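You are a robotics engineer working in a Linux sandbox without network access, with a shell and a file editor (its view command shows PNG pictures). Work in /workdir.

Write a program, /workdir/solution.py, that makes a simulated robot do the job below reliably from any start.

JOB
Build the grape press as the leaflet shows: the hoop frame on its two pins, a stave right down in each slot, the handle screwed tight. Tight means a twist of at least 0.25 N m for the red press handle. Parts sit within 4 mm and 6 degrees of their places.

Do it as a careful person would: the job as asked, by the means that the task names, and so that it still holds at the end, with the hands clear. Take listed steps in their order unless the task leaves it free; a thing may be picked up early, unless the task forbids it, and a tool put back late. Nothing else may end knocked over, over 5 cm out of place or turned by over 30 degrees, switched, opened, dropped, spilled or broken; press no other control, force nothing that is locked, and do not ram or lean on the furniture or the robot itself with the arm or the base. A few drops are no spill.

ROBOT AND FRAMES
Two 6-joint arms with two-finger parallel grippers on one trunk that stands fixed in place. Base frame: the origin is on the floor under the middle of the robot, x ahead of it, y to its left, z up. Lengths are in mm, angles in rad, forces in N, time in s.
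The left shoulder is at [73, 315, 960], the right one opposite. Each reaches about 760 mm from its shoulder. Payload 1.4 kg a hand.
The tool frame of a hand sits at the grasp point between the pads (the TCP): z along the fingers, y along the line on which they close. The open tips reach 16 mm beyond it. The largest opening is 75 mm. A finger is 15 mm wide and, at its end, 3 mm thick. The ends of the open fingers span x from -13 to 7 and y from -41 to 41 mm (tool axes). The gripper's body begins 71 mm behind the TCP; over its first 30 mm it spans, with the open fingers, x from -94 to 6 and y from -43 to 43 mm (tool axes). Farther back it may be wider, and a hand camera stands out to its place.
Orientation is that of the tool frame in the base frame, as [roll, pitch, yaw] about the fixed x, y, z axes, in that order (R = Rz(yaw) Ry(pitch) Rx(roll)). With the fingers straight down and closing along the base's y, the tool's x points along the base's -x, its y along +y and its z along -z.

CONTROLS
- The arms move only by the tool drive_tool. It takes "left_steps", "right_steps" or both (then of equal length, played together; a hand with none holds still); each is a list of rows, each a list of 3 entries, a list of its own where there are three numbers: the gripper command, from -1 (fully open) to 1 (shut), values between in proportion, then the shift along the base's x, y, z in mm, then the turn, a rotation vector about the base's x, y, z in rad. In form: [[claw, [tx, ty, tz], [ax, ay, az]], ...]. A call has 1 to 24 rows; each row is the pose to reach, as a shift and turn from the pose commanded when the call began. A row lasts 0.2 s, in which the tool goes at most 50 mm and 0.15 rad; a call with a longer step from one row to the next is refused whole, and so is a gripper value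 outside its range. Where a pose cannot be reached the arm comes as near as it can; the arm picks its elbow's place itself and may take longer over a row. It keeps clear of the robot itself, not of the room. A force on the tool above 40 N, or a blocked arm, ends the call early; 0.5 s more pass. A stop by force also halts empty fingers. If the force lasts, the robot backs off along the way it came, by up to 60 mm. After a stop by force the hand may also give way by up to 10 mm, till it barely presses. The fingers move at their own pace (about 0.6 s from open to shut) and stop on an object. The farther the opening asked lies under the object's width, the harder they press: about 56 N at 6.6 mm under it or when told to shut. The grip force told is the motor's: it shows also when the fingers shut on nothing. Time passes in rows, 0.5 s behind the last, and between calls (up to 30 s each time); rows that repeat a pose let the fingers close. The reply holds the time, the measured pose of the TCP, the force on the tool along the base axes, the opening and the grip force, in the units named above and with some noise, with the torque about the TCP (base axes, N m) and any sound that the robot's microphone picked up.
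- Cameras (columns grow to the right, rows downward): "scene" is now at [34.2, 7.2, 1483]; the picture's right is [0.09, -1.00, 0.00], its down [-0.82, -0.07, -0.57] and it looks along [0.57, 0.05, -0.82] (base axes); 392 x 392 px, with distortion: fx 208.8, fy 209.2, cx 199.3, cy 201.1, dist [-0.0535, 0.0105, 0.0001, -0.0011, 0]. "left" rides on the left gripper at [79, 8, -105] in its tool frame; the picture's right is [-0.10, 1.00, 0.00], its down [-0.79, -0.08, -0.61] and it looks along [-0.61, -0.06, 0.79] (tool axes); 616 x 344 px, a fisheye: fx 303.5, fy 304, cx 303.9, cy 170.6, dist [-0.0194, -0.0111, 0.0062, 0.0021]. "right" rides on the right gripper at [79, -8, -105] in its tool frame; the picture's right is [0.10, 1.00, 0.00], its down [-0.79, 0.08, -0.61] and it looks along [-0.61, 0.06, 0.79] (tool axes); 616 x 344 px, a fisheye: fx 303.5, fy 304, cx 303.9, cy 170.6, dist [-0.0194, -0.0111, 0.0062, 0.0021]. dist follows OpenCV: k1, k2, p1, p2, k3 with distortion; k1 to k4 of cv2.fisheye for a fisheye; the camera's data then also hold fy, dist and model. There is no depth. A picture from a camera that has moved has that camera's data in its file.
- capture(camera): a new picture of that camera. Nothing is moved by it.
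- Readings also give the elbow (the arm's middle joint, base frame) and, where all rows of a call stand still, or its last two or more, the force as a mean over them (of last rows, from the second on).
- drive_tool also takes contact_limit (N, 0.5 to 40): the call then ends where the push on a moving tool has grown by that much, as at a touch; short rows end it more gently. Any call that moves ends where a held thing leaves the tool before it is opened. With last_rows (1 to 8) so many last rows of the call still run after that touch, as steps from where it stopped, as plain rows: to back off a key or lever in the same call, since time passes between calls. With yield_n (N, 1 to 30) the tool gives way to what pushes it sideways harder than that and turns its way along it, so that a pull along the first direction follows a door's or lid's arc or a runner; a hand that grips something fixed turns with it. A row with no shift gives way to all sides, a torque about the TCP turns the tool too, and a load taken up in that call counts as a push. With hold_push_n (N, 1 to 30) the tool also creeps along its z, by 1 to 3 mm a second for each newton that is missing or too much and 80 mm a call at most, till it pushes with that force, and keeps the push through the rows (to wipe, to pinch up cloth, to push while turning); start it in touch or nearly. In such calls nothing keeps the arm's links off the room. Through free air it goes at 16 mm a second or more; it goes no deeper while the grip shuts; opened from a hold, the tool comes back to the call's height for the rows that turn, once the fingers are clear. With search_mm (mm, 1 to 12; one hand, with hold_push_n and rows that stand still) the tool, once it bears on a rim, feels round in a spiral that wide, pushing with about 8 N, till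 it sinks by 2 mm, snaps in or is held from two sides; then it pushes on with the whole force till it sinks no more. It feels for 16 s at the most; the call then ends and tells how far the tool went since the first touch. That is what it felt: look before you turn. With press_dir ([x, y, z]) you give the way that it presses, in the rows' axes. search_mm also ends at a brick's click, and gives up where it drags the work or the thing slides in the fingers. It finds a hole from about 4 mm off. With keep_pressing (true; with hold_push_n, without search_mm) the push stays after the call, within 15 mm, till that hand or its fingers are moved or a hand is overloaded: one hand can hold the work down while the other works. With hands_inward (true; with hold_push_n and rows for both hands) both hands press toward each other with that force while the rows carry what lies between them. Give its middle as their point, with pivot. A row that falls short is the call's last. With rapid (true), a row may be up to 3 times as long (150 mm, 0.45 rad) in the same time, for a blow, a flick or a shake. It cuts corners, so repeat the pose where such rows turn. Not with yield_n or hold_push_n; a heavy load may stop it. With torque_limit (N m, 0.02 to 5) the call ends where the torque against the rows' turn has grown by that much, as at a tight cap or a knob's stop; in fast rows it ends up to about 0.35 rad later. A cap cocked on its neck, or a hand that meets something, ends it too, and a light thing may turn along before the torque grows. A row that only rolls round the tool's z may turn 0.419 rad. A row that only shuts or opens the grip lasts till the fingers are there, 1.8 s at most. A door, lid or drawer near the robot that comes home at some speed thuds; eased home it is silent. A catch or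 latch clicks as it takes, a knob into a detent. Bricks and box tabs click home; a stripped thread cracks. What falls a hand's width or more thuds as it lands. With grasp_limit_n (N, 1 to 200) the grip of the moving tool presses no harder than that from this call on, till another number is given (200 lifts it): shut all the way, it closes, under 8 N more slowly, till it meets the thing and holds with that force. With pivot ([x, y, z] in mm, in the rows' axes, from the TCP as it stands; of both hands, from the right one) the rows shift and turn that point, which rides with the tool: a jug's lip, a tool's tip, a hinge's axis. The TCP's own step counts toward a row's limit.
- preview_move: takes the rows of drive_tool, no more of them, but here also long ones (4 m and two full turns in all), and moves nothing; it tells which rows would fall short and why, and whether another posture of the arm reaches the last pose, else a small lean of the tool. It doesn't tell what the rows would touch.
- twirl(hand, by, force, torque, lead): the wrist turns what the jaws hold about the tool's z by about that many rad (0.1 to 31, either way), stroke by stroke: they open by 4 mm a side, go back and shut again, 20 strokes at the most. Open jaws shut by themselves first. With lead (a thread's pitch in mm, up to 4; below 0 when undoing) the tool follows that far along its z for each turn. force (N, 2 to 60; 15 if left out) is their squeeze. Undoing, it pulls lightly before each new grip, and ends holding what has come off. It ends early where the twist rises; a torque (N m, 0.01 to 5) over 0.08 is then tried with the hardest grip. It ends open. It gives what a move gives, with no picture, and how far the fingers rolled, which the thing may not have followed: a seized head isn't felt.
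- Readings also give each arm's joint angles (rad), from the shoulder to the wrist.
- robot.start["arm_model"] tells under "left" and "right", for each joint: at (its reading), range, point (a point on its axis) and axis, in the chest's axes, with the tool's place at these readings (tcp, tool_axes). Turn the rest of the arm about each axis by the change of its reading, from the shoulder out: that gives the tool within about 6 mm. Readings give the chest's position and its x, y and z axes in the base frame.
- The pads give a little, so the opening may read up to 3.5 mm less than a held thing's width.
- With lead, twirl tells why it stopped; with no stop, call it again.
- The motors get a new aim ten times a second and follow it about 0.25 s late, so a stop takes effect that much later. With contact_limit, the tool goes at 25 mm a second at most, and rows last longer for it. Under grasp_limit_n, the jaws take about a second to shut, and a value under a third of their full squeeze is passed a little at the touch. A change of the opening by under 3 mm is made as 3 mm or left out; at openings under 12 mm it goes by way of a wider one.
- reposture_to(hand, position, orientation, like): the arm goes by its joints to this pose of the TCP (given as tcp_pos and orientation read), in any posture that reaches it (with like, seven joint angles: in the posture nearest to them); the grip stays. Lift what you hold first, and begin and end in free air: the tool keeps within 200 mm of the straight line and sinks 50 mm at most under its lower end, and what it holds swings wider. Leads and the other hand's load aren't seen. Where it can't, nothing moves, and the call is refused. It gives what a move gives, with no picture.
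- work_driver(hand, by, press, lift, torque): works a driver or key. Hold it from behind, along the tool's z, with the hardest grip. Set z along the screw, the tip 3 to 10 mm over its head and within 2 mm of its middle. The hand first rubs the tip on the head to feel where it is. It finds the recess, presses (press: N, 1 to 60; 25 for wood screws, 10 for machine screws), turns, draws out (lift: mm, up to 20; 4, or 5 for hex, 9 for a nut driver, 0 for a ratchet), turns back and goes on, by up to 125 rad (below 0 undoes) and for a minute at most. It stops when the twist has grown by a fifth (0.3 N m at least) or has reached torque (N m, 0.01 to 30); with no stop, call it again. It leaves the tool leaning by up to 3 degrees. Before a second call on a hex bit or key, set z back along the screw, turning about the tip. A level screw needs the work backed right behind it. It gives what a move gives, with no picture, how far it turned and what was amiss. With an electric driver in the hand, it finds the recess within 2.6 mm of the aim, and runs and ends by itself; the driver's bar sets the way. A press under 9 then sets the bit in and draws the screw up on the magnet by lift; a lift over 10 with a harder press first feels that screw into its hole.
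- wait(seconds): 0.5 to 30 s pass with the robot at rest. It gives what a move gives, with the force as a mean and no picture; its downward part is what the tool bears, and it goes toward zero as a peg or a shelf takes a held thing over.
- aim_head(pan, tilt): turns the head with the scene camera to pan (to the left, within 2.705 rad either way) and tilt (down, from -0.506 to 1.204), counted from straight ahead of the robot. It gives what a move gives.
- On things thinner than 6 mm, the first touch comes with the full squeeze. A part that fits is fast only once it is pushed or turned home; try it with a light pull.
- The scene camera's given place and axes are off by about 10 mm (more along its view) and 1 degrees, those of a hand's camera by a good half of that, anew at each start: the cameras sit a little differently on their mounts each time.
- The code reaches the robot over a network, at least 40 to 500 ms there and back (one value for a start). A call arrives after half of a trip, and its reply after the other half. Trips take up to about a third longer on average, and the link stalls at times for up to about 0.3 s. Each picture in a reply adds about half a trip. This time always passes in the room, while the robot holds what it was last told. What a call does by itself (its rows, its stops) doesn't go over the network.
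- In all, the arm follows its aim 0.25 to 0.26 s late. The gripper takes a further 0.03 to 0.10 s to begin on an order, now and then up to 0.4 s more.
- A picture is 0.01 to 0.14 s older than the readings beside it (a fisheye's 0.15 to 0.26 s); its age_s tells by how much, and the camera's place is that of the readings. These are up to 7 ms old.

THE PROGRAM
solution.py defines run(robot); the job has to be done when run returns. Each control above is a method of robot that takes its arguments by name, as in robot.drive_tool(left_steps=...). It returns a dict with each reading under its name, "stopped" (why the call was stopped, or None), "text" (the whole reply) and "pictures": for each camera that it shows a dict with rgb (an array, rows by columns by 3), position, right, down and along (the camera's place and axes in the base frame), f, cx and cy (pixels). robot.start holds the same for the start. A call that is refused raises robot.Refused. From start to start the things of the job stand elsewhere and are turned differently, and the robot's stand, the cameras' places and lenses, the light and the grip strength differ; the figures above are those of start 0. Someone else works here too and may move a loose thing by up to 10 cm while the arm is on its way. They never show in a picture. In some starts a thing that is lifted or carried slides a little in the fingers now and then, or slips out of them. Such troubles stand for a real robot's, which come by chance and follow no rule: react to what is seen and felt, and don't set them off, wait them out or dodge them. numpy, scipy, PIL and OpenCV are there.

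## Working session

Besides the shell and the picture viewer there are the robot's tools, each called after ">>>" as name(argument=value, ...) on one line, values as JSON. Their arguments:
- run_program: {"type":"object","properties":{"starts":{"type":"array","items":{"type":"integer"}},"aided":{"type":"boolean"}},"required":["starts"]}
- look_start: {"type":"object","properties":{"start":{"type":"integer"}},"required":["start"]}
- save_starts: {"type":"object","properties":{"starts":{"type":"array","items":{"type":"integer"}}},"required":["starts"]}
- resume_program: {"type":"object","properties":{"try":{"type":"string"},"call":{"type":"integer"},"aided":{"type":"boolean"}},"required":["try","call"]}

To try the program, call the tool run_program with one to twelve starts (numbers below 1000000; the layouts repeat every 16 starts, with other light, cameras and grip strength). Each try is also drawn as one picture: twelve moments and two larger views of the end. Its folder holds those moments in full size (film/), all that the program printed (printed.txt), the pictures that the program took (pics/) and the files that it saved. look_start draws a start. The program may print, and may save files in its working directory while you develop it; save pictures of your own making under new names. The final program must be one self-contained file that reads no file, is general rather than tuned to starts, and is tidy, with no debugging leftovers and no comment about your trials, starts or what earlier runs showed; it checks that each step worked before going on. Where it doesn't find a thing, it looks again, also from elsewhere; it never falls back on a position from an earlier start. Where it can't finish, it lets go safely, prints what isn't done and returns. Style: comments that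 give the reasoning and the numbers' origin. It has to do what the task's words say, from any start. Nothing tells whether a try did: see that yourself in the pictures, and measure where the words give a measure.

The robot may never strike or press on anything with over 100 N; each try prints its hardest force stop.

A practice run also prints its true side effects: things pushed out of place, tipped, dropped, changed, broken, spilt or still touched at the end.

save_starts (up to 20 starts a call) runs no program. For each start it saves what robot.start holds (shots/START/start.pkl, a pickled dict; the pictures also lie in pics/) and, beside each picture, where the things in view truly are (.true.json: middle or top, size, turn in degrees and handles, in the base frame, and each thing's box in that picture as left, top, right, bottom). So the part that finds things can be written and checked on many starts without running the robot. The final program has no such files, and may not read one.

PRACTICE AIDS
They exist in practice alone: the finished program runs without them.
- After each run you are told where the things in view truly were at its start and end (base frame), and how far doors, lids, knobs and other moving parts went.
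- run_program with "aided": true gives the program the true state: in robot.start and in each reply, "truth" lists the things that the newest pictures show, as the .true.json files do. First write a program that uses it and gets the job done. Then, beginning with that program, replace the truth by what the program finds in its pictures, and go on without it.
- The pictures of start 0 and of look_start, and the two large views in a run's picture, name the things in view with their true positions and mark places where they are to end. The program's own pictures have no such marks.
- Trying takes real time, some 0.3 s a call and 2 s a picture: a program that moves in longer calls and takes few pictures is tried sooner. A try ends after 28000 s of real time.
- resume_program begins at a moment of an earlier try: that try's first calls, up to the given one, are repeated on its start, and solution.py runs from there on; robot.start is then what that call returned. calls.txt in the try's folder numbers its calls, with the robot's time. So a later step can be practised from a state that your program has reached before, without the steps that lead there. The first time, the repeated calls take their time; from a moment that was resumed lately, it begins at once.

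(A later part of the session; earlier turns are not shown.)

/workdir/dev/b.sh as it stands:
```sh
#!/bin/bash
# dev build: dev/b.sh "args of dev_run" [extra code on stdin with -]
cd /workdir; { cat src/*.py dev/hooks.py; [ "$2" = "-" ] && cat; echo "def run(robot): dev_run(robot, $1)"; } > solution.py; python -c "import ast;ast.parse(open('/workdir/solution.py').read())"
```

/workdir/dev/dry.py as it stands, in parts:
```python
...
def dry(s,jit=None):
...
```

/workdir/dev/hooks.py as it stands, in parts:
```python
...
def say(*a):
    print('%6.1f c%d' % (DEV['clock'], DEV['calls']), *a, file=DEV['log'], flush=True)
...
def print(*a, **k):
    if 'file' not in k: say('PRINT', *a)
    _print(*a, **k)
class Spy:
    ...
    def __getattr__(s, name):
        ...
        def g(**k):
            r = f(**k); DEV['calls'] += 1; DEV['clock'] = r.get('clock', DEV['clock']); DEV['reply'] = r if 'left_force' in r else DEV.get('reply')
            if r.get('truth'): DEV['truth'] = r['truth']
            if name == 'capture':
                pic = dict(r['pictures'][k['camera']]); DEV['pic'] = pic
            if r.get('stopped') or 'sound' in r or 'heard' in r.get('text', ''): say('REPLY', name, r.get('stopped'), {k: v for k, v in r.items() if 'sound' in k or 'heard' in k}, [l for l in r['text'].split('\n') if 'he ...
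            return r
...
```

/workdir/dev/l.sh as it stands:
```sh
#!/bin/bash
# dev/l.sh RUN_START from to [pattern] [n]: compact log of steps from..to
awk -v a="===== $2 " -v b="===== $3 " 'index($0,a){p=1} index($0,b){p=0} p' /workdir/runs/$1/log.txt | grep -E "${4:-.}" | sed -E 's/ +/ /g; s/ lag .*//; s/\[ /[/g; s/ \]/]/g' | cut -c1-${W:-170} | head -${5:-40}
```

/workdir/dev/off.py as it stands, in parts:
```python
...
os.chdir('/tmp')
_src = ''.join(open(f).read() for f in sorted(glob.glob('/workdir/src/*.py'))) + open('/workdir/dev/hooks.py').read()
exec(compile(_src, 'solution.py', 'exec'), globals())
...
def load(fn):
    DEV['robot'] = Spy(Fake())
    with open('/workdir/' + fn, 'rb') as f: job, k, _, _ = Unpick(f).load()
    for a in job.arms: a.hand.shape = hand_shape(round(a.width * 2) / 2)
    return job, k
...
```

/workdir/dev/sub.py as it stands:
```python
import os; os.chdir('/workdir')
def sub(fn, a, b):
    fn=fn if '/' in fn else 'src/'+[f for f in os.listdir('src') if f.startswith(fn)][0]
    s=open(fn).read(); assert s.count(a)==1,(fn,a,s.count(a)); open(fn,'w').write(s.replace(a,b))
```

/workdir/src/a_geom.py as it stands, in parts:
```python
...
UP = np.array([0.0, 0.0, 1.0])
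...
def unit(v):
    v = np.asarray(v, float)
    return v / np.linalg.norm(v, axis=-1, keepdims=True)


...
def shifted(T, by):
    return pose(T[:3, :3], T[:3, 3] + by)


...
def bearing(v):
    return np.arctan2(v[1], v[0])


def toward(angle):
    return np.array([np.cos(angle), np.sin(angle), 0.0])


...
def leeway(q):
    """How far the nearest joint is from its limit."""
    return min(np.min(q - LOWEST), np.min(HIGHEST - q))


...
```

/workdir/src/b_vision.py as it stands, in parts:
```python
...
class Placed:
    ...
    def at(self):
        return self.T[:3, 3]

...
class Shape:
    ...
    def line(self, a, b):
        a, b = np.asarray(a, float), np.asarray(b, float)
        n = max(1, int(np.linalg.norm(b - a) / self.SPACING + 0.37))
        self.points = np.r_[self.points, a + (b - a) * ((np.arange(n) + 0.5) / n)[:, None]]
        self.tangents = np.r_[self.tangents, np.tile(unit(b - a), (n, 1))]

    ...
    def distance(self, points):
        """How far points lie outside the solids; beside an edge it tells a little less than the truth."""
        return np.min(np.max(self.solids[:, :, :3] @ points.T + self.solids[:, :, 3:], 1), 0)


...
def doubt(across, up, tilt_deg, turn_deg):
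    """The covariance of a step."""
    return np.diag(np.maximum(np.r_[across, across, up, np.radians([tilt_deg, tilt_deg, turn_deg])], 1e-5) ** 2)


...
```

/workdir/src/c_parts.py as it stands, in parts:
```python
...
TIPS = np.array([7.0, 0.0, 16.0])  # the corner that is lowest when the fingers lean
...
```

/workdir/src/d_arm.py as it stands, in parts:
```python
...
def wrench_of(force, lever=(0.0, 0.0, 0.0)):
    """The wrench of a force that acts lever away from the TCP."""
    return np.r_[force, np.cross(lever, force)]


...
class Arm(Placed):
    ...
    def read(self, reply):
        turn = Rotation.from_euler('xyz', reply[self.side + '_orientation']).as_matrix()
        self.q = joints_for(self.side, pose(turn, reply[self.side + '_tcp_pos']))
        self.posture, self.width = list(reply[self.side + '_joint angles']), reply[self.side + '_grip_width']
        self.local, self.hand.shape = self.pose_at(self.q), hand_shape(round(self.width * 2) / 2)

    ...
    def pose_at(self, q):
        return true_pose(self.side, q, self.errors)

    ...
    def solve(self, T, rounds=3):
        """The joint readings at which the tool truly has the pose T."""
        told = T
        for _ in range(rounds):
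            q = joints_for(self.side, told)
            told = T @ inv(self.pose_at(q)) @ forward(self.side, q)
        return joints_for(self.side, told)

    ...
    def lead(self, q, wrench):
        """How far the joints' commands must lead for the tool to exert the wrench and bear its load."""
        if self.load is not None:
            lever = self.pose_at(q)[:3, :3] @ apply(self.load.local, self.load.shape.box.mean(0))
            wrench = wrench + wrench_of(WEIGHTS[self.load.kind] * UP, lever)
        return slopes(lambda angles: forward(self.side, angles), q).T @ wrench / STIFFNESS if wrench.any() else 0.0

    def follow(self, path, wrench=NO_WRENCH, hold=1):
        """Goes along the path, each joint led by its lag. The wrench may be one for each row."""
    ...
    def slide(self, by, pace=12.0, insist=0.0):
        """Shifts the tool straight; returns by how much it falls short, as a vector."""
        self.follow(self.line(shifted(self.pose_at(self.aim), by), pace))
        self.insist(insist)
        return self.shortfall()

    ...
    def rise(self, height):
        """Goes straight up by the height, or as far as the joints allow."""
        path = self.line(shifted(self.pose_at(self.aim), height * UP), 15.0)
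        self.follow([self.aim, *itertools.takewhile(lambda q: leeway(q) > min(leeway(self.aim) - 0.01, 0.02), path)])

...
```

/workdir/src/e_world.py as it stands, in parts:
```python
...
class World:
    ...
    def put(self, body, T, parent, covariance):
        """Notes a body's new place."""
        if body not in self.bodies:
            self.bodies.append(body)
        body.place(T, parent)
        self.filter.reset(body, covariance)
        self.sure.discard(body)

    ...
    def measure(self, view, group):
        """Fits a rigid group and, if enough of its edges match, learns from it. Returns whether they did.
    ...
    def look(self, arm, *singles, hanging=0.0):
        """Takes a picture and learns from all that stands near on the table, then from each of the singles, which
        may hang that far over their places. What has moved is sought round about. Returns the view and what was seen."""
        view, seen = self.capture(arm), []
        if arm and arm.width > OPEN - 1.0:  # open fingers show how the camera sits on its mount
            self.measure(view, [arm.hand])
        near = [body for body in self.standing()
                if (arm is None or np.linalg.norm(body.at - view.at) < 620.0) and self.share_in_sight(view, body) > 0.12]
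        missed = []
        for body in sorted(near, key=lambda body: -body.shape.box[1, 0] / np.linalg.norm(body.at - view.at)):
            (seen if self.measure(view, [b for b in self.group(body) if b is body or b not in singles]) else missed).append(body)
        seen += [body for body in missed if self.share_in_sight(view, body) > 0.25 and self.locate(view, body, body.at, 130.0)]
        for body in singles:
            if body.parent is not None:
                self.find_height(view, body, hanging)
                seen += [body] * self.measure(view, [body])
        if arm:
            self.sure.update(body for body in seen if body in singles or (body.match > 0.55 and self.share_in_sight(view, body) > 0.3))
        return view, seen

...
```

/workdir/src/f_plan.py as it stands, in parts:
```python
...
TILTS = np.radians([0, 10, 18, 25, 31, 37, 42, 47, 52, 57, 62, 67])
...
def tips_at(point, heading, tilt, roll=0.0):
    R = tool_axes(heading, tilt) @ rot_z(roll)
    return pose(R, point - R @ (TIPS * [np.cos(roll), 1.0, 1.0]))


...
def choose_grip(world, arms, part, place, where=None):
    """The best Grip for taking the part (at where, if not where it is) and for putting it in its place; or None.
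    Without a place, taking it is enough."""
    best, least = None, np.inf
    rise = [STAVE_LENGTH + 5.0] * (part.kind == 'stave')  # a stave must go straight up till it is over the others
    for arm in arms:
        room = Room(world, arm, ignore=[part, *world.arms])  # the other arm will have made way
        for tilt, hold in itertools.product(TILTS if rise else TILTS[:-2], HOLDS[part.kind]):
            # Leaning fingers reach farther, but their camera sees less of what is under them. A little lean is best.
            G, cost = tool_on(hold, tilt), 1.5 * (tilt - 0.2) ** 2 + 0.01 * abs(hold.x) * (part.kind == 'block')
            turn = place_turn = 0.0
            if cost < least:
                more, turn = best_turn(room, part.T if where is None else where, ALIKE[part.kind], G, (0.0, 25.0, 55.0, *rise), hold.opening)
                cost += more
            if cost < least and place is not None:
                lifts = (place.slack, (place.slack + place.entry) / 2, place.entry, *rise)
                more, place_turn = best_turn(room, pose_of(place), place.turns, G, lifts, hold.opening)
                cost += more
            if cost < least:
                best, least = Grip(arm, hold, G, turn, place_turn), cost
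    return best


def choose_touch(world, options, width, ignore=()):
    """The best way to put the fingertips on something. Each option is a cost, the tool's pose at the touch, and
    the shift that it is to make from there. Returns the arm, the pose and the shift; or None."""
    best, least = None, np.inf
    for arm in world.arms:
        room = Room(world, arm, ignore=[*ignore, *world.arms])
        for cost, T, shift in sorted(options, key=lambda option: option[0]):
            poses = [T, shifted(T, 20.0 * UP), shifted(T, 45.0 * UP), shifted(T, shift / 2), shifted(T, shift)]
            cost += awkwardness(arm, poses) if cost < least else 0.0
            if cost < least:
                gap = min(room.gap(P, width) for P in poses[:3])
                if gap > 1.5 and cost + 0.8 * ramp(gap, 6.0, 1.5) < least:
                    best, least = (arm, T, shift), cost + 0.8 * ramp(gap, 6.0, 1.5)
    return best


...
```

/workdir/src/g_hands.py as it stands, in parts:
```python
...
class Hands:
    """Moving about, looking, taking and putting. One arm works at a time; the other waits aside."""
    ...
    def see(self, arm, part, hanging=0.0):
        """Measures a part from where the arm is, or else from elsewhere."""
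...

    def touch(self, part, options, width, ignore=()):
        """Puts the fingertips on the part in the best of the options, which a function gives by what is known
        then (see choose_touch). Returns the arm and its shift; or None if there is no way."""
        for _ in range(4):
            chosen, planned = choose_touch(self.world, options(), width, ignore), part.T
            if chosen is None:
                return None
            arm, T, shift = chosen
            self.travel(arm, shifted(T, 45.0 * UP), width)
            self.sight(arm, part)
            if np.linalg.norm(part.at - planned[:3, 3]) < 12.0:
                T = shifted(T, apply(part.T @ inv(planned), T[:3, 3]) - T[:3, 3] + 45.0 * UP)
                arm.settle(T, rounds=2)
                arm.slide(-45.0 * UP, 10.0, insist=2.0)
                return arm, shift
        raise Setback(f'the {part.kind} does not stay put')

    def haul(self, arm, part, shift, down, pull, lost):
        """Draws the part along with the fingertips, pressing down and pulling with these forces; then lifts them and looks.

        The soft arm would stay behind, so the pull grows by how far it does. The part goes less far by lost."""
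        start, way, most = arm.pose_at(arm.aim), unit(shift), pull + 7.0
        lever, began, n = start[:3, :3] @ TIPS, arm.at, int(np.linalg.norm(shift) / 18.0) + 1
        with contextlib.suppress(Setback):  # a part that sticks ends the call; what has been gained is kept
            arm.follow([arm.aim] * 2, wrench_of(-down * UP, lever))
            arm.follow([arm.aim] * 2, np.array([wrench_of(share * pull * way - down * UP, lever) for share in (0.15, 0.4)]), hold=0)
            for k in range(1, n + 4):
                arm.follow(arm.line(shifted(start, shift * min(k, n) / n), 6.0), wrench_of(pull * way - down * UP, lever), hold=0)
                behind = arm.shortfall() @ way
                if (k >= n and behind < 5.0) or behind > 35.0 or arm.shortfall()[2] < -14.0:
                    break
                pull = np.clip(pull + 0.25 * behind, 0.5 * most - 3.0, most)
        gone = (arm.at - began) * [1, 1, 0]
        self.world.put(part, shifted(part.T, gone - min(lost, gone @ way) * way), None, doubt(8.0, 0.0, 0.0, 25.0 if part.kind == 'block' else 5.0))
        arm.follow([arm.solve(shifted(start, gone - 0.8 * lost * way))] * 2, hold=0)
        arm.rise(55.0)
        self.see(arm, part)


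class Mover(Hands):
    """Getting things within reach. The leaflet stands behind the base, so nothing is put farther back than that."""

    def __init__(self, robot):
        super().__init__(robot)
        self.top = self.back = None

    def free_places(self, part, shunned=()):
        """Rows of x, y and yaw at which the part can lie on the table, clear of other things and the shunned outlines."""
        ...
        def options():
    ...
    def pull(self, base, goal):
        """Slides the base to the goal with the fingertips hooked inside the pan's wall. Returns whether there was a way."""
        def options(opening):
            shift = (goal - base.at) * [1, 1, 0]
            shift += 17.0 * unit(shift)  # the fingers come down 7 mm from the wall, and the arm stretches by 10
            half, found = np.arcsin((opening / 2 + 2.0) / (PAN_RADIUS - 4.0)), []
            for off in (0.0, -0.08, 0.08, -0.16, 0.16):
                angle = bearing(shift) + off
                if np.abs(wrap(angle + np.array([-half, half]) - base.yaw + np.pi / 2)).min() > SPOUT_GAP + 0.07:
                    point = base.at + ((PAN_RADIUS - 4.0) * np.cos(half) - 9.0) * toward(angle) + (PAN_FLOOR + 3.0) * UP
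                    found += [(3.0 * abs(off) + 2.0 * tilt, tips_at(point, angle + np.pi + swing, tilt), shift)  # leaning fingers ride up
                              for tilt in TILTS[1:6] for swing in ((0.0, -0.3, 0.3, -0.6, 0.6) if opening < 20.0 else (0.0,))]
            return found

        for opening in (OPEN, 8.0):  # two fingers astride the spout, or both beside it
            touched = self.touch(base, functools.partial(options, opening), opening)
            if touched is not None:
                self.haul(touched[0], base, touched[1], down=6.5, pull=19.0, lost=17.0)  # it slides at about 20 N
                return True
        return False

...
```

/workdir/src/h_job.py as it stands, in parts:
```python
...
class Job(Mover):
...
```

```bash
cd /workdir && python - <<'E'
exec(open('/workdir/dev/sub.py').read())
sub('e',"""                seen += [body] * self.measure(view, [body])
""","""                if self.measure(view, [body]):
                    seen.append(body)
""")
E
W=190 dev/l.sh 030_start49 0 99 '=====|push|touch|locate|PRINT|REPLY|look' 70 | sed -E 's/ F \[.*//' | cut -c1-150
```

```text
 0.0 c0 ===== 0 survey
 9.7 c5 locate base True [0. 0.] -> [682. 93.8] yaw -86
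 9.7 c5 locate rack True [0. 0.] -> [507.6 391.1] yaw 96
 9.7 c5 locate frame True [0. 0.] -> [703.5 398.1] yaw -6
 9.7 c5 locate board True [0. 0.] -> [755.1 -277.2] yaw -0
 9.7 c5 locate strainer True [0. 0.] -> [776. -105.9] yaw -0
 9.7 c5 locate block True [0. 0.] -> [535.7 -100.] yaw 81
 9.7 c5 locate block True [0. 0.] -> [469. -92.7] yaw 82
 9.7 c5 locate block True [0. 0.] -> [637. -98.2] yaw 107
 9.7 c5 locate collar True [0. 0.] -> [591.8 -327.4] yaw 0
 9.7 c5 locate handle True [0. 0.] -> [513. -346.8] yaw 83
 29.5 c8 look 1 left hand:0.92/102(9.7,0.6) base:0.79/513(11.5,4.2) fram:0.52/937(2.0,0.4) bloc:0.78/160(1.4,0.2) bloc:0.96/163(0.5,0.1) handl:0.73>>0
 46.1 c13 look 2 right hand:0.95/100(8.0,0.7) base:0.82/516(14.3,1.8) rack:0.72/1490(1.8,0.6) fram:0.58/750(1.1,0.2) !bloc:0.00/0(0.0,0.0) stra:0.96/1
 51.6 c15 look 3 right hand:0.96/100(0.1,0.1) base:0.82/305(8.4,0.3) boar:0.86/277(2.0,6.0) bloc:0.95/163(0.6,0.4) stra:0.90/198(0.2,0.1)
 51.6 c15 ===== 1 base
 51.6 c15 touch None
 51.6 c15 touch ('left', array([582.7, 118.7, 794.4]), 'tilt 25', array([-148.4, 40.5, 0.]))
 67.5 c19 look 4 left base:0.88/373(3.0,0.2) fram:0.50/390(1.4,0.2) bloc:0.96/163(0.5,0.1) bloc:0.91/164(0.8,0.0) stra:0.81/146(0.4,0.1) boar:0.90/263
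 73.9 c23 push [-0. -0. -6.5] at [580.9 119.1 792.7] short [2.7 -0.8 1.5]
 75.1 c24 push [-7.3 2. -6.5] at [575.6 115.6 791.1] short [8.1 2.7 3.1]
 77.2 c25 REPLY drive_tool stopped in row 5 (left hand): the arm was blocked (hand on something outside); the commanded pose is now the measured one {
 80.1 c28 look 5 left base:0.84/348(11.1,0.5) fram:0.48>>0.59/397(5.3,1.7) bloc:0.98/45(0.8,0.1) bloc:0.98/163(1.3,0.1) bloc:0.91/164(0.7,0.1) stra:0.
 80.1 c28 touch None
 80.1 c28 touch ('left', array([576.3, 119.3, 794.3]), 'tilt 18', array([-136.3, 40.9, 0.]))
 84.3 c31 look 6 left base:0.16>>0.85/342(8.6,0.6) fram:0.58/370(1.4,0.2) bloc:0.98/63(2.8,0.2) bloc:0.97/163(0.4,0.1) bloc:0.93/164(0.2,0.0) stra:0.8
 91.8 c35 push [-0. -0. -6.5] at [575.7 122.7 791.4] short [2. 0.1 2.7]
 93.0 c36 push [-7.3 2.2 -6.5] at [567.7 121.5 790.5] short [10.1 1.3 3.6]
 94.7 c37 push [-18.2 5.5 -6.5] at [550.1 122.8 788.9] short [10.6 5.1 5.2]
 96.0 c38 push [-16.1 4.8 -6.5] at [547.1 123.7 790.1] short [-3.5 9.4 4.]
 97.2 c39 REPLY drive_tool stopped in row 3 (left hand): the arm was blocked (hand on something outside); the commanded pose is now the measured one {
 100.1 c42 look 7 left base:0.80/336(24.0,0.9) fram:0.56/447(2.0,0.2) bloc:0.79/155(1.3,0.2) bloc:0.97/163(0.2,0.0) bloc:0.91/163(0.2,0.0) stra:0.86/1
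 100.1 c42 touch None
 100.1 c42 touch ('left', array([557.5, 134.3, 794.3]), 'tilt 18', array([-111.9, 42. , 0.]))
 105.4 c45 look 8 left base:0.86/371(1.2,0.1) fram:0.60/413(0.6,0.0) bloc:0.96/150(0.5,0.0) bloc:0.98/163(0.2,0.0) bloc:0.89/158(0.1,0.0) stra:0.86/12
 111.8 c49 push [-0. -0. -6.5] at [554.6 134. 792.] short [2.3 -0.1 2.]
 113.0 c50 push [-7.1 2.7 -6.5] at [548.6 135.6 790.6] short [8.2 -1.7 3.4]
 115.2 c51 REPLY drive_tool stopped in row 5 (left hand): the arm was blocked (hand on something outside); the commanded pose is now the measured one 
 118.0 c54 look 9 left rack:0.85/74(2.9,0.1) base:0.81/366(11.6,0.4) fram:0.57/419(0.9,0.1) bloc:0.94/164(2.7,0.2) bloc:0.97/163(0.3,0.0) bloc:0.90/15
 118.0 c54 touch None
 118.0 c54 touch ('left', array([548.3, 129.4, 793.9]), 'tilt 10', array([-100.3, 28.7, 0.]))
 122.9 c57 look 10 left rack:0.68>>0.88/85(6.4,0.5) base:0.81/326(4.8,0.4) fram:0.53/463(1.0,0.1) bloc:0.96/164(2.2,0.3) bloc:0.97/163(0.3,0.1) bloc:0
 130.5 c62 push [-0. -0. -6.5] at [547.9 131.1 791.] short [1.3 0.6 1.8]
 131.7 c63 push [-7.3 2.1 -6.5] at [536.7 130.8 789.6] short [12.7 1.1 3.1]
 133.3 c64 push [-18.3 5.2 -6.5] at [518.4 130.8 789.1] short [14.3 5.9 3.6]
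 134.5 c65 push [-15.4 4.4 -6.5] at [519.1 130.8 790.1] short [-3.2 10.6 2.7]
 135.8 c66 push [-16.8 4.8 -6.5] at [506.4 133.1 790.8] short [-7.3 12.9 2.1]
 137.0 c67 REPLY drive_tool stopped in row 3 (left hand): the arm was blocked (hand on something outside); the commanded pose is now the measured one 
 139.8 c70 look 11 left rack:0.76/357(2.7,0.2) base:0.72>>0.81/295(28.5,5.1) fram:0.54/520(3.8,0.1) bloc:0.94/163(2.3,0.2) bloc:0.98/163(0.3,0.0) bloc
 139.8 c70 touch None
 139.8 c70 touch ('left', array([507.2, 140. , 793.9]), 'tilt 10', array([-64.5, 16.1, 0.]))
 144.8 c73 look 12 left rack:0.76/321(2.7,0.2) base:0.81/344(1.3,0.1) fram:0.61/588(0.2,0.0) bloc:0.90/163(1.4,0.2) bloc:0.92/163(0.3,0.0) bloc:0.94/1
 150.7 c76 push [-0. -0. -6.5] at [506. 139.9 792.] short [1.4 0.1 1.6]
 151.9 c77 push [-7.4 1.8 -6.5] at [496.6 139.1 791.2] short [10.8 0.9 2.4]
 153.6 c78 push [-18.4 4.6 -6.5] at [490.8 137.7 789.9] short [0.5 6.4 3.7]
 154.3 c79 REPLY drive_tool stopped in row 1 (left hand): the arm was blocked (hand on something outside); the commanded pose is now the measured one 
 157.2 c82 look 13 left rack:0.76/401(1.6,0.1) base:0.84/320(3.8,0.3) fram:0.61/543(0.3,0.0) bloc:0.96/163(1.8,0.2) bloc:0.97/163(0.1,0.0) bloc:0.95/1
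 157.2 c82 touch None
 157.2 c82 touch ('left', array([506.7, 139.2, 793.9]), 'tilt 10', array([-64.5, 16.1, 0.]))
 162.2 c85 look 14 left rack:0.78/316(1.2,0.1) base:0.81/349(1.2,0.2) fram:0.61/583(0.2,0.0) bloc:0.91/163(0.9,0.1) bloc:0.95/163(0.2,0.0) bloc:0.94/1
 169.1 c89 push [-0. -0. -6.5] at [504.7 139.8 791.4] short [2.2 0.3 2.4]
 170.3 c90 push [-7.4 1.8 -6.5] at [496.7 138.5 790.6] short [10.2 1.6 3.2]
 171.9 c91 push [-18.4 4.6 -6.5] at [483.6 138.7 789.9] short [7.2 5.4 3.9]
 173.2 c92 push [-17.1 4.3 -6.5] at [482.9 138.5 791.1] short [-8.2 9.6 2.7]
 174.4 c93 REPLY drive_tool stopped in row 3 (left hand): the arm was blocked (hand on something outside); the commanded pose is now the measured one 
 177.4 c96 look 15 left rack:0.80/492(0.6,0.0) base:0.80/299(21.2,1.1) fram:0.58/568(0.1,0.0) bloc:0.96/163(0.6,0.1) bloc:0.96/163(0.1,0.0) handl:0.65
 177.4 c96 touch ('left', array([501.7, 163. , 794.3]), 'tilt 18', array([-52.1, 17.4, 0.]))
 182.8 c99 look 16 left hand:0.89/102(0.2,0.2) rack:0.35>>0.69/225(3.5,0.2) base:0.79/407(1.3,0.1) fram:0.58/287(0.4,0.1) bloc:0.97/163(0.3,0.0) bloc:
 189.5 c103 push [-0. -0. -6.5] at [499.4 164.2 792.8] short [3.5 -1. 2.3]
 190.7 c104 push [-7.2 2.4 -6.5] at [495.5 163.9 791.9] short [7.5 -0.7 3.3]
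 192.3 c105 push [-18. 6. -6.5] at [480.7 165.6 791.3] short [9.2 2. 3.9]
```

```bash
cd /workdir && W=190 dev/l.sh 030_start49 2 99 'push|touch|locate|PRINT|REPLY|grip|slide' 70 | sed -E 's/ F \[.*//' | cut -c1-130; cat > dev/edit.py <<'E'
import os; os.chdir('/workdir')
def _fn(fn): return fn if '/' in fn else 'src/'+[f for f in os.listdir('src') if f.startswith(fn)][0]
def sub(fn,a,b):
    fn=_fn(fn); s=open(fn).read(); assert s.count(a)==1,(fn,a,s.count(a)); open(fn,'w').write(s.replace(a,b))
def block(fn,start,end,new):
    fn=_fn(fn); s=open(fn).read(); assert s.count(start)==1,(start,s.count(start)); i=s.index(start); j=s.index(end,i+1) if end else len(s); open(fn,'w').write(s[:i]+new+s[j:])
E
python - <<'E'
exec(open('/workdir/dev/edit.py').read())
block('g',"    def haul(self","class Mover",'''    def haul(self, arm, part, shift, down, pull, lost):
        """Draws the part along with the fingertips, lifts them and looks. They press down with one force, and lead
        by the other, which makes the part slide. It goes less far than they do by lost.

        This is one sweep, for an arm that stands still under a hard pull counts as blocked."""
        start, way, began = arm.pose_at(arm.aim), unit(shift), arm.at
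        sweep = arm.line(shifted(start, shift), max(8.0, np.linalg.norm(shift) / 13.0))

        def wrenches(*shares):
            return np.array([wrench_of(share * pull * way - down * UP, start[:3, :3] @ TIPS) for share in shares])

        with contextlib.suppress(Setback):  # if the part sticks, what has been gained is kept
            arm.follow([arm.aim] * 4, wrenches(0.0, 0.0, 0.15, 0.35), hold=0)
            arm.follow([arm.aim, *sweep, sweep[-1], arm.solve(shifted(start, shift - 0.7 * lost * way))],
                       wrenches(0.7, *np.ones(len(sweep) + 1), 0.0), hold=0)
        gone = (arm.at - began) * [1, 1, 0]
        self.world.put(part, shifted(part.T, gone - 0.3 * lost * way), None, doubt(10.0, 0.0, 0.0, 25.0 if part.kind == 'block' else 5.0))
        arm.follow([arm.solve(shifted(start, gone - 0.3 * lost * way))], hold=0)
        arm.rise(55.0)
        self.see(arm, part)


''')
sub('g',"down=6.5, pull=19.0, lost=17.0)  # it slides at about 20 N","down=6.5, pull=21.0, lost=17.0)")
E
dev/b.sh "last=6"
```

```text
 198.9 c111 touch ('right', array([785.4, -121.8, 763.5]), 'tilt 62', array([-47. , 16.9, -0.]))
 225.1 c121 slide [-0. -0. -45.] short [-2.6 1. 1.]
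 226.5 c122 push [-0. -0. -4.] at [786.5 -122.9 760.1] short [-1.8 0.4 3.5]
 227.6 c123 push [-0.8 0.3 -4.] at [786.3 -122.4 760.2] short [-1.5 -0.1 3.4]
 228.8 c124 push [-2.1 0.7 -4.] at [771. -114.9 761.6] short [-1.9 -1.9 2.1]
 230.0 c125 push [-2.3 0.8 -4.] at [755. -107. 761.8] short [-1.6 -4.2 1.8]
 231.3 c126 push [-2.4 0.8 -4.] at [739.5 -101.3 761.9] short [-1.8 -4.2 1.7]
 234.4 c129 touch ('right', array([684.4, -107.8, 760.]), 'tilt 42', array([-71.7, -22.1, -0.]))
 251.2 c137 slide [-0. -0. -45.] short [-7.3 -1.2 -3.1]
 252.6 c138 push [-0. -0. -4.] at [683.5 -105.7 755.8] short [-0.9 0. 4.6]
 253.7 c139 push [-0.8 -0.3 -4.] at [683. -105.4 755.8] short [-0.5 -0.2 4.8]
 254.9 c140 push [-2.1 -0.6 -4.] at [668.7 -112.1 757.9] short [-0.6 2. 2.6]
 256.1 c141 push [-2.1 -0.6 -4.] at [654. -114.6 758.1] short [-0.1 0.1 2.4]
 257.4 c142 push [-2.1 -0.6 -4.] at [640.5 -118.6 759.] short [-0.8 -0.3 1.5]
 258.6 c143 push [-2.3 -0.7 -4.] at [627.1 -122.7 759.8] short [-1.7 -0.7 0.7]
 259.8 c144 push [-2.8 -0.8 -4.] at [611.8 -127.6 760.4] short [-0.6 -0.2 0.]
 262.9 c147 locate block True [638.4 -105.6] -> [589.8 -120.5] yaw 100
 262.9 c147 grip strainer right hold [0. 0. 0. 7. 31.6 50.] tilt 47 turns 48 120 0.3s
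 280.9 c157 slide [-0. -0. -24.] short [-2.3 -0.2 1.4]
 282.3 c158 grip 0.0 -> 30.3 at [665.1 -117. 759.8]
 284.2 c159 slide [0. 0. 55.] short [-1.6 -0.2 8.2]
 grip = self.take(part, place)
```

>>> run_program(starts=[49,59])

```text
start 49: the program ran to its end; ended at 637 s after 332 calls; force stops 0; side effects: none; picture: runs/031_start49/film.png
truly, at the start (base frame, mm): grape press base middle [658.0, 88.0, 830.0], turned -86.0 degrees; steel strainer middle [754.0, -110.0, 751.0], turned -83.0 degrees; round pressing board middle [732.0, -276.0, 755.0], turned -52.0 degrees; pressing block middle [621.0, -101.0, 749.0], turned -72.0 degrees; pressing block middle [521.0, -101.0, 749.0], turned -100.0 degrees; pressing block middle [456.0, -93.0, 749.0], turned 81.0 degrees; brass thrust collar middle [569.0, -322.0, 751.0], turned -170.0 degrees; slotted hoop frame middle [694.0, 389.0, 782.0], turned -69.0 degrees; oak stave middle [468.0, 490.0, 802.0], turned -86.0 degrees; oak stave middle [471.0, 448.0, 802.0], turned -86.0 degrees; oak stave middle [474.0, 406.0, 802.0], turned -86.0 degrees; oak stave middle [477.0, 364.0, 802.0], turned -86.0 degrees; oak stave middle [480.0, 322.0, 802.0], turned -86.0 degrees; oak stave middle [483.0, 280.0, 802.0], turned -86.0 degrees; oak stave middle [519.0, 493.0, 802.0], turned -86.0 degrees; oak stave middle [523.0, 452.0, 802.0], turned -86.0 degrees
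truly, at the end (base frame, mm): grape press base middle [550.0, 123.0, 830.0], turned -73.0 degrees; steel strainer middle [560.0, 125.0, 785.0], turned -76.0 degrees; round pressing board middle [559.0, 127.0, 811.0], turned 13.0 degrees; pressing block middle [560.0, 126.0, 871.0], turned -72.0 degrees; pressing block middle [561.0, 126.0, 853.0], turned -163.0 degrees; pressing block middle [562.0, 125.0, 835.0], turned 105.0 degrees; brass thrust collar middle [569.0, -322.0, 751.0], turned -170.0 degrees; slotted hoop frame middle [694.0, 389.0, 782.0], turned -69.0 degrees; oak stave middle [474.0, 406.0, 802.0], turned -86.0 degrees; oak stave middle [477.0, 364.0, 802.0], turned -86.0 degrees; oak stave middle [480.0, 322.0, 802.0], turned -86.0 degrees; oak stave middle [483.0, 280.0, 802.0], turned -86.0 degrees; oak stave middle [526.0, 410.0, 802.0], turned -86.0 degrees; oak stave middle [529.0, 368.0, 802.0], turned -86.0 degrees; oak stave middle [532.0, 326.0, 802.0], turned -86.0 degrees; oak stave middle [535.0, 284.0, 802.0], turned -86.0 degrees

start 59: the program ran to its end; ended at 334 s after 173 calls; force stops 0; side effects: none; picture: runs/031_start59/film.png
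truly, at the start (base frame, mm): grape press base middle [586.0, -104.0, 830.0], turned -98.0 degrees; steel strainer middle [670.0, -305.0, 751.0], turned -90.0 degrees; round pressing board middle [757.0, -455.0, 755.0], turned 54.0 degrees; pressing block middle [554.0, -309.0, 749.0], turned -83.0 degrees; pressing block middle [498.0, -295.0, 749.0], turned -90.0 degrees; pressing block middle [420.0, -299.0, 749.0], turned 100.0 degrees; brass thrust collar middle [622.0, -464.0, 751.0], turned -73.0 degrees; slotted hoop frame middle [655.0, 157.0, 782.0], turned -95.0 degrees; oak stave middle [461.0, 312.0, 802.0], turned -93.0 degrees; oak stave middle [458.0, 270.0, 802.0], turned -93.0 degrees; oak stave middle [456.0, 228.0, 802.0], turned -93.0 degrees; oak stave middle [454.0, 186.0, 802.0], turned -93.0 degrees; oak stave middle [452.0, 144.0, 802.0], turned -93.0 degrees; oak stave middle [450.0, 102.0, 802.0], turned -93.0 degrees; oak stave middle [512.0, 309.0, 802.0], turned -93.0 degrees; oak stave middle [510.0, 267.0, 802.0], turned -93.0 degrees
truly, at the end (base frame, mm): grape press base middle [484.0, -51.0, 830.0], turned -97.0 degrees; steel strainer middle [493.0, -52.0, 785.0], turned -52.0 degrees; round pressing board middle [495.0, -52.0, 811.0], turned 76.0 degrees; pressing block middle [494.0, -52.0, 871.0], turned 83.0 degrees; pressing block middle [495.0, -53.0, 835.0], turned -98.0 degrees; pressing block middle [493.0, -52.0, 853.0], turned 173.0 degrees; brass thrust collar middle [622.0, -464.0, 751.0], turned -73.0 degrees; slotted hoop frame middle [655.0, 157.0, 782.0], turned -95.0 degrees; oak stave middle [461.0, 312.0, 802.0], turned -93.0 degrees; oak stave middle [458.0, 270.0, 802.0], turned -93.0 degrees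; oak stave middle [456.0, 228.0, 802.0], turned -93.0 degrees; oak stave middle [454.0, 186.0, 802.0], turned -93.0 degrees; oak stave middle [452.0, 144.0, 802.0], turned -93.0 degrees; oak stave middle [450.0, 102.0, 802.0], turned -93.0 degrees; oak stave middle [512.0, 309.0, 802.0], turned -93.0 degrees; oak stave middle [510.0, 267.0, 802.0], turned -93.0 degrees
```

```bash
cd /workdir && for s in 49 59; do W=150 dev/l.sh 031_start$s 0 99 'touch \(|PRINT|REPLY|MISFIT|=====' 40 | sed -E 's/ xy .*//; s/array//g' | tr '\n' ';' | cut -c1-1700; echo; done; ls runs/031_start49/film; python -c "
import cv2
im=cv2.imread('/workdir/runs/031_start49/film.png'); print(im.shape); h=im.shape[0]; cv2.imwrite('/workdir/dev/m.png', im[int(h*0.55):])"
```

```text
 0.0 c0 ===== 0 survey; 50.8 c16 ===== 1 base; 50.8 c16 touch ('left', ([581.5, 117.2, 794.4]), 'tilt 25', ([-148.4, 40.5, 0.])); 76.3 c26 REPLY drive_tool stopped in row 6 (left hand): the arm was blocked (hand on something outside); the commanded pose is now the measured one {; 79.0 c29 touch ('left', ([575.4, 118. , 794.3]), 'tilt 18', ([-136.3, 40.9, 0.])); 95.0 c39 REPLY drive_tool stopped in row 9 (left hand): the arm was blocked (hand on something outside); the commanded pose is now the measured one {; 97.7 c42 touch ('left', ([551.5, 124.1, 793.9]), 'tilt 10', ([-112.5, 28.1, 0.])); 112.7 c50 REPLY drive_tool stopped in row 10 (left hand): the arm was blocked (hand on something outside); the commanded pose is now the measured one; 115.6 c53 touch ('left', ([535.3, 150.1, 794.3]), 'tilt 18', ([-75.8, 30.3, 0.])); 129.4 c61 REPLY drive_tool stopped in row 7 (left hand): the arm was blocked (hand on something outside); the commanded pose is now the measured one ; 132.1 c64 touch ('left', ([512.7, 133.1, 793.9]), 'tilt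 10', ([-76.7, 15.3, 0.])); 146.2 c72 REPLY drive_tool stopped in row 8 (left hand): the arm was blocked (hand on something outside); the commanded pose is now the measured one ; 148.9 c75 touch ('left', ([497.9, 149.4, 794.3]), 'tilt 18', ([-52.1, 17.4, 0.])); 163.9 c83 REPLY drive_tool stopped in row 7 (left hand): the arm was blocked (hand on something outside); the commanded pose is now the measured one ; 166.6 c86 ===== 2 strainer; 166.6 c86 touch ('right', ([782.8, -121.3, 763.5]), 'tilt 62', ([-47.1, 16.9, -0.])); 201.0 c102 touch ('right', ([682.9, -110. , 760.]), 'tilt 42', ([-71.7, -21.9, -0.])); 290.8 c151 MISFIT strainer high 0.5 tilt 1.1 tur

 0.0 c0 ===== 0 survey; 42.1 c13 ===== 1 base; 42.1 c13 touch ('right', ([519.1, -83.4, 794.3]), 'tilt 18', ([-123.5, 54.9, 0.])); 61.5 c23 ===== 2 strainer; 121.6 c57 MISFIT strainer high 2.9 tilt 1.0 turn 0.0; 121.6 c57 ===== 3 board; 121.6 c57 touch ('right', ([790.2, -455.9, 770.2]), 'tilt 67', ([-49.8, -4.2, -0.])); 146.3 c69 touch ('right', ([684. , -450.4, 771.9]), 'tilt 42', ([-10. , 74.3, -0.])); 209.4 c106 MISFIT board high 2.6 tilt 0.8 turn 0.0; 209.4 c106 ===== 4 block 1; 250.3 c130 MISFIT block high 2.1 tilt 0.5 turn 0.6; 250.3 c130 ===== 5 block 2; 290.4 c150 MISFIT block high 0.6 tilt 0.6 turn 0.4; 290.4 c150 ===== 6 block 3; 334.1 c173 MISFIT block high 2.1 tilt 0.8 turn 0.6; 334.1 c173 ===== end;

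00_0s.png
01_32s.png
02_67s.png
03_98s.png
04_128s.png
05_161s.png
06_206s.png
07_257s.png
08_319s.png
09_418s.png
10_520s.png
11_637s.png
(1000, 1280, 3)
```

View /workdir/dev/m.png

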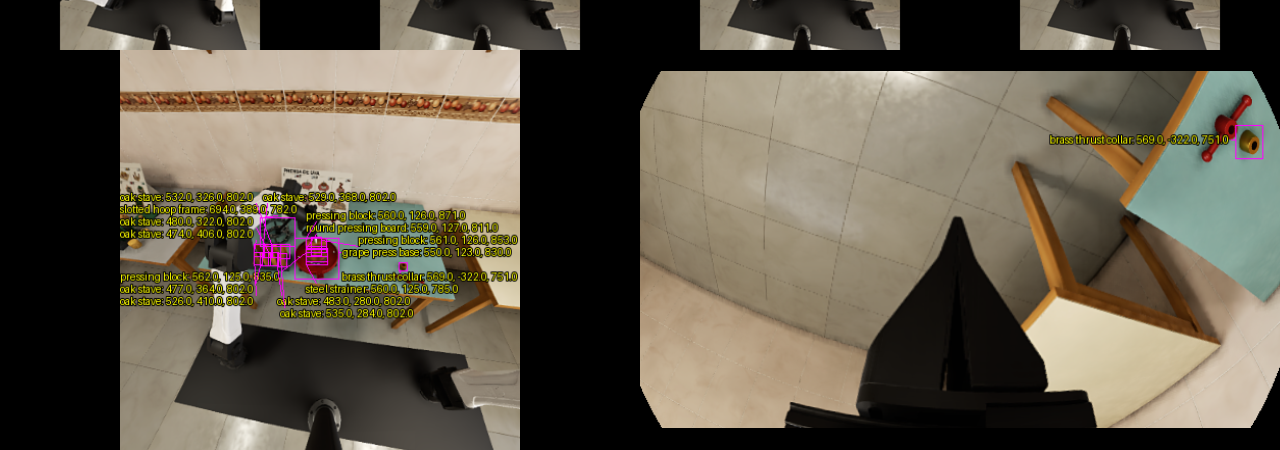

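```bash
cd /workdir && W=190 dev/l.sh 030_start49 1 2 'push \[-1' 70 | sed -E 's/ at .* F / F /' | cut -c1-90 | head -14; grep -n "drive_tool" runs/031_start49/calls.txt | sed -n '14,19p' | cut -c1-400; W=190 dev/l.sh 031_start59 1 2 'push' 70 | cut -c1-150
```

```text
 94.7 c37 push [-18.2 5.5 -6.5] F [18.5, -6.6, 6.6]
 96.0 c38 push [-16.1 4.8 -6.5] F [17.8, -6.5, 5.3]
 133.3 c64 push [-18.3 5.2 -6.5] F [19.2, -6.8, 5.9]
 134.5 c65 push [-15.4 4.4 -6.5] F [19.0, -6.5, 5.0]
 135.8 c66 push [-16.8 4.8 -6.5] F [18.4, -6.3, 6.5]
 153.6 c78 push [-18.4 4.6 -6.5] F [21.9, -5.1, 4.7]
 171.9 c91 push [-18.4 4.6 -6.5] F [18.4, -5.1, 6.8]
 173.2 c92 push [-17.1 4.3 -6.5] F [19.4, -6.3, 5.2]
 192.3 c105 push [-18. 6. -6.5] F [17.4, -7.1, 6.0]
 193.6 c106 push [-16.1 5.4 -6.5] F [17.4, -7.9, 4.9]
 194.8 c107 push [-16.4 5.5 -6.5] F [18.0, -7.9, 6.2]
20:20 67.7 s drive_tool
22:22 70.3 s drive_tool
23:23 72.1 s drive_tool
24:24 73.0 s drive_tool
25:25 74.5 s drive_tool
26:26 76.3 s drive_tool
 54.0 c19 push [-6.7 3. -6.5] at [512.5 -77.6 793.8] short [7.1 -4.3 0.7] F [5.7, -3.7, 5.8]
 59.0 c20 push [-0. 0. -6.5] at [413.9 -26.8 799.6] short [-7.1 -5. -5.1] F [1.1, 0.5, 3.1]
```

```bash
cd /workdir && python - <<'E'
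exec(open('/workdir/dev/edit.py').read())
sub('/workdir/dev/hooks.py',"say('REPLY', name, r.get('stopped'),","say('REPLY', name, str(r.get('stopped'))[:60], [(r[s + '_tcp_pos'], r[s + '_force']) for s in ('left', 'right') if s + '_steps' in k],")
E
dev/b.sh "resume='/workdir/runs/031_start49/ck01.pkl', last=-1, then=exp" - <<'E'
def exp(job):
    _h=Hands.haul; P=[24.0,27.0,27.0]
    def haul(self,arm,part,shift,down,pull,lost):
        p0=part.at.copy(); f=P.pop(0); _h(self,arm,part,shift,down,f,lost); say('RESULT',f,shift,part.at-p0)
    Hands.haul=haul
    for k in range(3): job.pull(job.base, job.base.at+(60 if k<2 else 30)*toward(np.radians(165)))
E
```

```text
(no output)
```

>>> resume_program(try="031_start49", call=16)

```text
start 49: the program ran to its end; ended at 112 s after 36 calls; force stops 0; side effects: none; picture: runs/032_start49/film.png
truly, at the start (base frame, mm): grape press base middle [658.0, 88.0, 830.0], turned -86.0 degrees; steel strainer middle [754.0, -110.0, 751.0], turned -83.0 degrees; round pressing board middle [732.0, -276.0, 755.0], turned -52.0 degrees; pressing block middle [621.0, -101.0, 749.0], turned -72.0 degrees; pressing block middle [521.0, -101.0, 749.0], turned -100.0 degrees; pressing block middle [456.0, -93.0, 749.0], turned 81.0 degrees; brass thrust collar middle [569.0, -322.0, 751.0], turned -170.0 degrees; slotted hoop frame middle [694.0, 389.0, 782.0], turned -69.0 degrees; oak stave middle [468.0, 490.0, 802.0], turned -86.0 degrees; oak stave middle [471.0, 448.0, 802.0], turned -86.0 degrees; oak stave middle [474.0, 406.0, 802.0], turned -86.0 degrees; oak stave middle [477.0, 364.0, 802.0], turned -86.0 degrees; oak stave middle [480.0, 322.0, 802.0], turned -86.0 degrees; oak stave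 middle [483.0, 280.0, 802.0], turned -86.0 degrees; oak stave middle [519.0, 493.0, 802.0], turned -86.0 degrees; oak stave middle [523.0, 452.0, 802.0], turned -86.0 degrees
truly, at the end (base frame, mm): grape press base middle [621.0, 99.0, 830.0], turned -82.0 degrees; steel strainer middle [754.0, -110.0, 751.0], turned -83.0 degrees; round pressing board middle [732.0, -276.0, 755.0], turned -52.0 degrees; pressing block middle [621.0, -101.0, 749.0], turned -72.0 degrees; pressing block middle [521.0, -101.0, 749.0], turned -100.0 degrees; pressing block middle [456.0, -93.0, 749.0], turned 81.0 degrees; brass thrust collar middle [569.0, -322.0, 751.0], turned -170.0 degrees; slotted hoop frame middle [694.0, 389.0, 782.0], turned -69.0 degrees; oak stave middle [468.0, 490.0, 802.0], turned -86.0 degrees; oak stave middle [471.0, 448.0, 802.0], turned -86.0 degrees; oak stave middle [480.0, 322.0, 802.0], turned -86.0 degrees; oak stave middle [483.0, 280.0, 802.0], turned -86.0 degrees; oak stave middle [519.0, 493.0, 802.0], turned -86.0 degrees; oak stave middle [529.0, 368.0, 802.0], turned -86.0 degrees; oak stave middle [532.0, 326.0, 802.0], turned -86.0 degrees; oak stave middle [535.0, 284.0, 802.0], turned -86.0 degrees
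```

```bash
cd /workdir && grep -E "RESULT|REPLY|push|touch \(" runs/032_start49/log.txt | sed -E 's/ +/ /g; s/\[ /[/g; s/ \]/]/g' | cut -c1-200
```

```text
 0.0 c16 touch ('left', array([581.4, 116.7, 794.4]), 'tilt 25', array([-74.4, 19.9, 0.]))
 74.0 c25 push [-8.1 2.2 -6.5] at [574.5 113.6 789.3] short [8.2 2.6 4.9] F [8.9, -3.0, 8.4]
 75.7 c26 REPLY drive_tool stopped in row 6 (left hand): the arm was blocked (hand on s [([578.6, 101.5, 799.7], [0.2, 0.5, 0.4])] {} []
 78.3 c29 RESULT 24.0 [-74.4 19.9 0.] [-10.2 -1.3 -0.]
 78.3 c29 touch ('left', array([574.6, 114.7, 794.3]), 'tilt 18', array([-74.4, 19.9, 0.]))
 88.5 c35 push [-9.1 2.4 -6.5] at [565.3 116.1 790.5] short [10.8 2.3 3.3] F [10.9, -2.1, 9.4]
 90.3 c36 REPLY drive_tool stopped in row 7 (left hand): the arm was blocked (hand on s [([576.3, 100.3, 810.5], [-4.5, 2.2, 3.3])] {} []
 93.0 c39 RESULT 27.0 [-74.4 19.9 0.] [-1.4 7.9 0.]
 93.0 c39 touch ('left', array([574.4, 126.8, 794.3]), 'tilt 18', array([-45.4, 12.2, 0.]))
 107.8 c48 push [-9.1 2.4 -6.5] at [555.9 118.9 788.8] short [9.9 0.9 4.2] F [9.7, -3.0, 9.6]
 109.6 c49 REPLY drive_tool stopped in row 7 (left hand): the arm was blocked (hand on s [([551.0, 106.8, 802.5], [-3.4, 1.6, 0.1])] {} []
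 112.2 c52 RESULT 27.0 [-45.4 12.2 0.] [-14.4 4.3 0.]
```

```bash
cd /workdir && cat > /tmp/a.py <<'E'
import sys; sys.path.insert(0,'/workdir/dev')
from off import *
for run,side,at in(('031_start49',0,[575,118,777]),('031_start49',0,[505,140,777]),('031_start59',1,[519,-83,777]),('028_start45',0,[448,33,777])):
  job,k=load('runs/%s/ck01.pkl'%run); arm=job.arms[side]; h=bearing(at-arm.axis); out=[]
  for t in (10,18,25,31,37):
    T=tips_at(np.array(at,float),h,np.radians(t)); q=arm.solve(T); led=q+arm.lead(q,wrench_of(-21*toward(h)-6.5*UP,T[:3,:3]@TIPS)); out.append('%d: %.2f>%.2f'%(t,q[3],led[3]))
  print(run,'r %.0f'%arm.distance(at),' | '.join(out))
E
python /tmp/a.py; python - <<'E'
exec(open('/workdir/dev/edit.py').read())
sub('f','''def choose_touch(world, options, width, ignore=()):
    """The best way to put the fingertips on something. Each option is a cost, the tool's pose at the touch, and
    the shift that it is to make from there. Returns the arm, the pose and the shift; or None."""''','''def choose_touch(world, options, width, ignore=(), force=0.0):
    """The best way to put the fingertips on something. Each option is a cost, the tool's pose at the touch, and
    the shift that it is to make from there with up to that force. Returns the arm, the pose and the shift; or None."""''')
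sub('f','''            if cost < least:
                gap = min(room.gap(P, width) for P in poses[:3])''','''            if force and cost < least:  # the joints' commands must lead within their ranges
                q = arm.solve(T)
                cost += np.inf if leeway(q + arm.lead(q, wrench_of(force * unit(shift)))) < 0.0 else 0.0
            if cost < least:
                gap = min(room.gap(P, width) for P in poses[:3])''')
sub('g',"def touch(self, part, options, width, ignore=()):","def touch(self, part, options, width, ignore=(), force=0.0):")
sub('g',"options(), width, ignore), part.T","options(), width, ignore, force), part.T")
sub('g',"for tilt in TILTS[1:6] for swing","for tilt in TILTS[1:7] for swing")
sub('g',"functools.partial(options, opening), opening)","functools.partial(options, opening), opening, force=28.0)")
sub('g',"""                self.haul(touched[0], base, touched[1], down=6.5, pull=21.0, lost=17.0)
""","""                arm, shift = touched
                # Fingers that lean by more than about 13 degrees ride up the wall unless they press down.
                # The base slides at 17 N, and at 0.55 N more for each newton on top of it.
                down = max(6.0, 21.0 * np.tan(np.arccos(-arm.T[2, 2]) - np.radians(13.0)))
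                self.haul(arm, base, shift, down, pull=17.0 + 0.55 * down, lost=17.0)
""")
E
python - <<'E' 2>&1 | cut -c1-110
import sys; sys.path.insert(0,'/workdir/dev')
import dry
S=dry.Job.steps; dry.Job.steps=lambda s:S(s)[:2]
for s in range(16): dry.dry(s)
E
```

```text
031_start49 r 546 10: 1.26>1.82 | 18: 0.82>1.38 | 25: 0.53>1.10 | 31: 0.30>0.88 | 37: 0.09>0.65
031_start49 r 473 10: 0.79>1.34 | 18: 0.52>1.09 | 25: 0.30>0.87 | 31: 0.10>0.67 | 37: -0.09>0.47
031_start59 r 508 10: 1.02>1.57 | 18: 0.70>1.26 | 25: 0.45>1.02 | 31: 0.24>0.82 | 37: 0.04>0.61
028_start45 r 471 10: 0.83>1.38 | 18: 0.56>1.13 | 25: 0.33>0.90 | 31: 0.14>0.71 | 37: -0.06>0.50
0 2s blL10/0.60>T(0.90) [base L t25 roll25 lw0.54 [-173.    0.]] L493 R562 |
1 1s [base L t25 roll3 lw0.63 [-136.   41.]] L520 R649 |
2 1s blL10/0.93>T(0.91) [base R t18 roll-8 lw0.92 [-76. -30.]] L473 R506 |
3 1s [base L t18 roll29 lw0.72 [-113.    0.]] L497 R553 |
4 1s [base L t18 roll37 lw1.04 [-113.  -14.]] L398 R523 |
5 2s coR10/0.80>T(0.90) [base R t18 roll-34 lw0.64 [-137.    0.]] L499 R485 |
6 1s [base L t10 roll19 lw0.81 [-52.  17.]] L487 R506 |
7 0s L434 R507 |
8 1s [base L t18 roll19 lw0.67 [-112.   28.]] L499 R571 |
9 0s L802 R376 |
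10 1s [base L t18 roll25 lw0.85 [-100.   29.]] L487 R506 |
11 1s [base R t18 roll-54 lw0.56 [-111.   56.]] L568 R504 |
12 1s blR10/0.90>T(0.94) [base L t10 roll24 lw0.69 [-88.  29.]] L483 R449 |
13 1s [base L t10 roll46 lw0.63 [-112.  -28.]] L469 R511 |
14 0s L466 R510 |
15 1s [base R t18 roll-12 lw0.51 [-112.  -42.]] L446 R520 |
```

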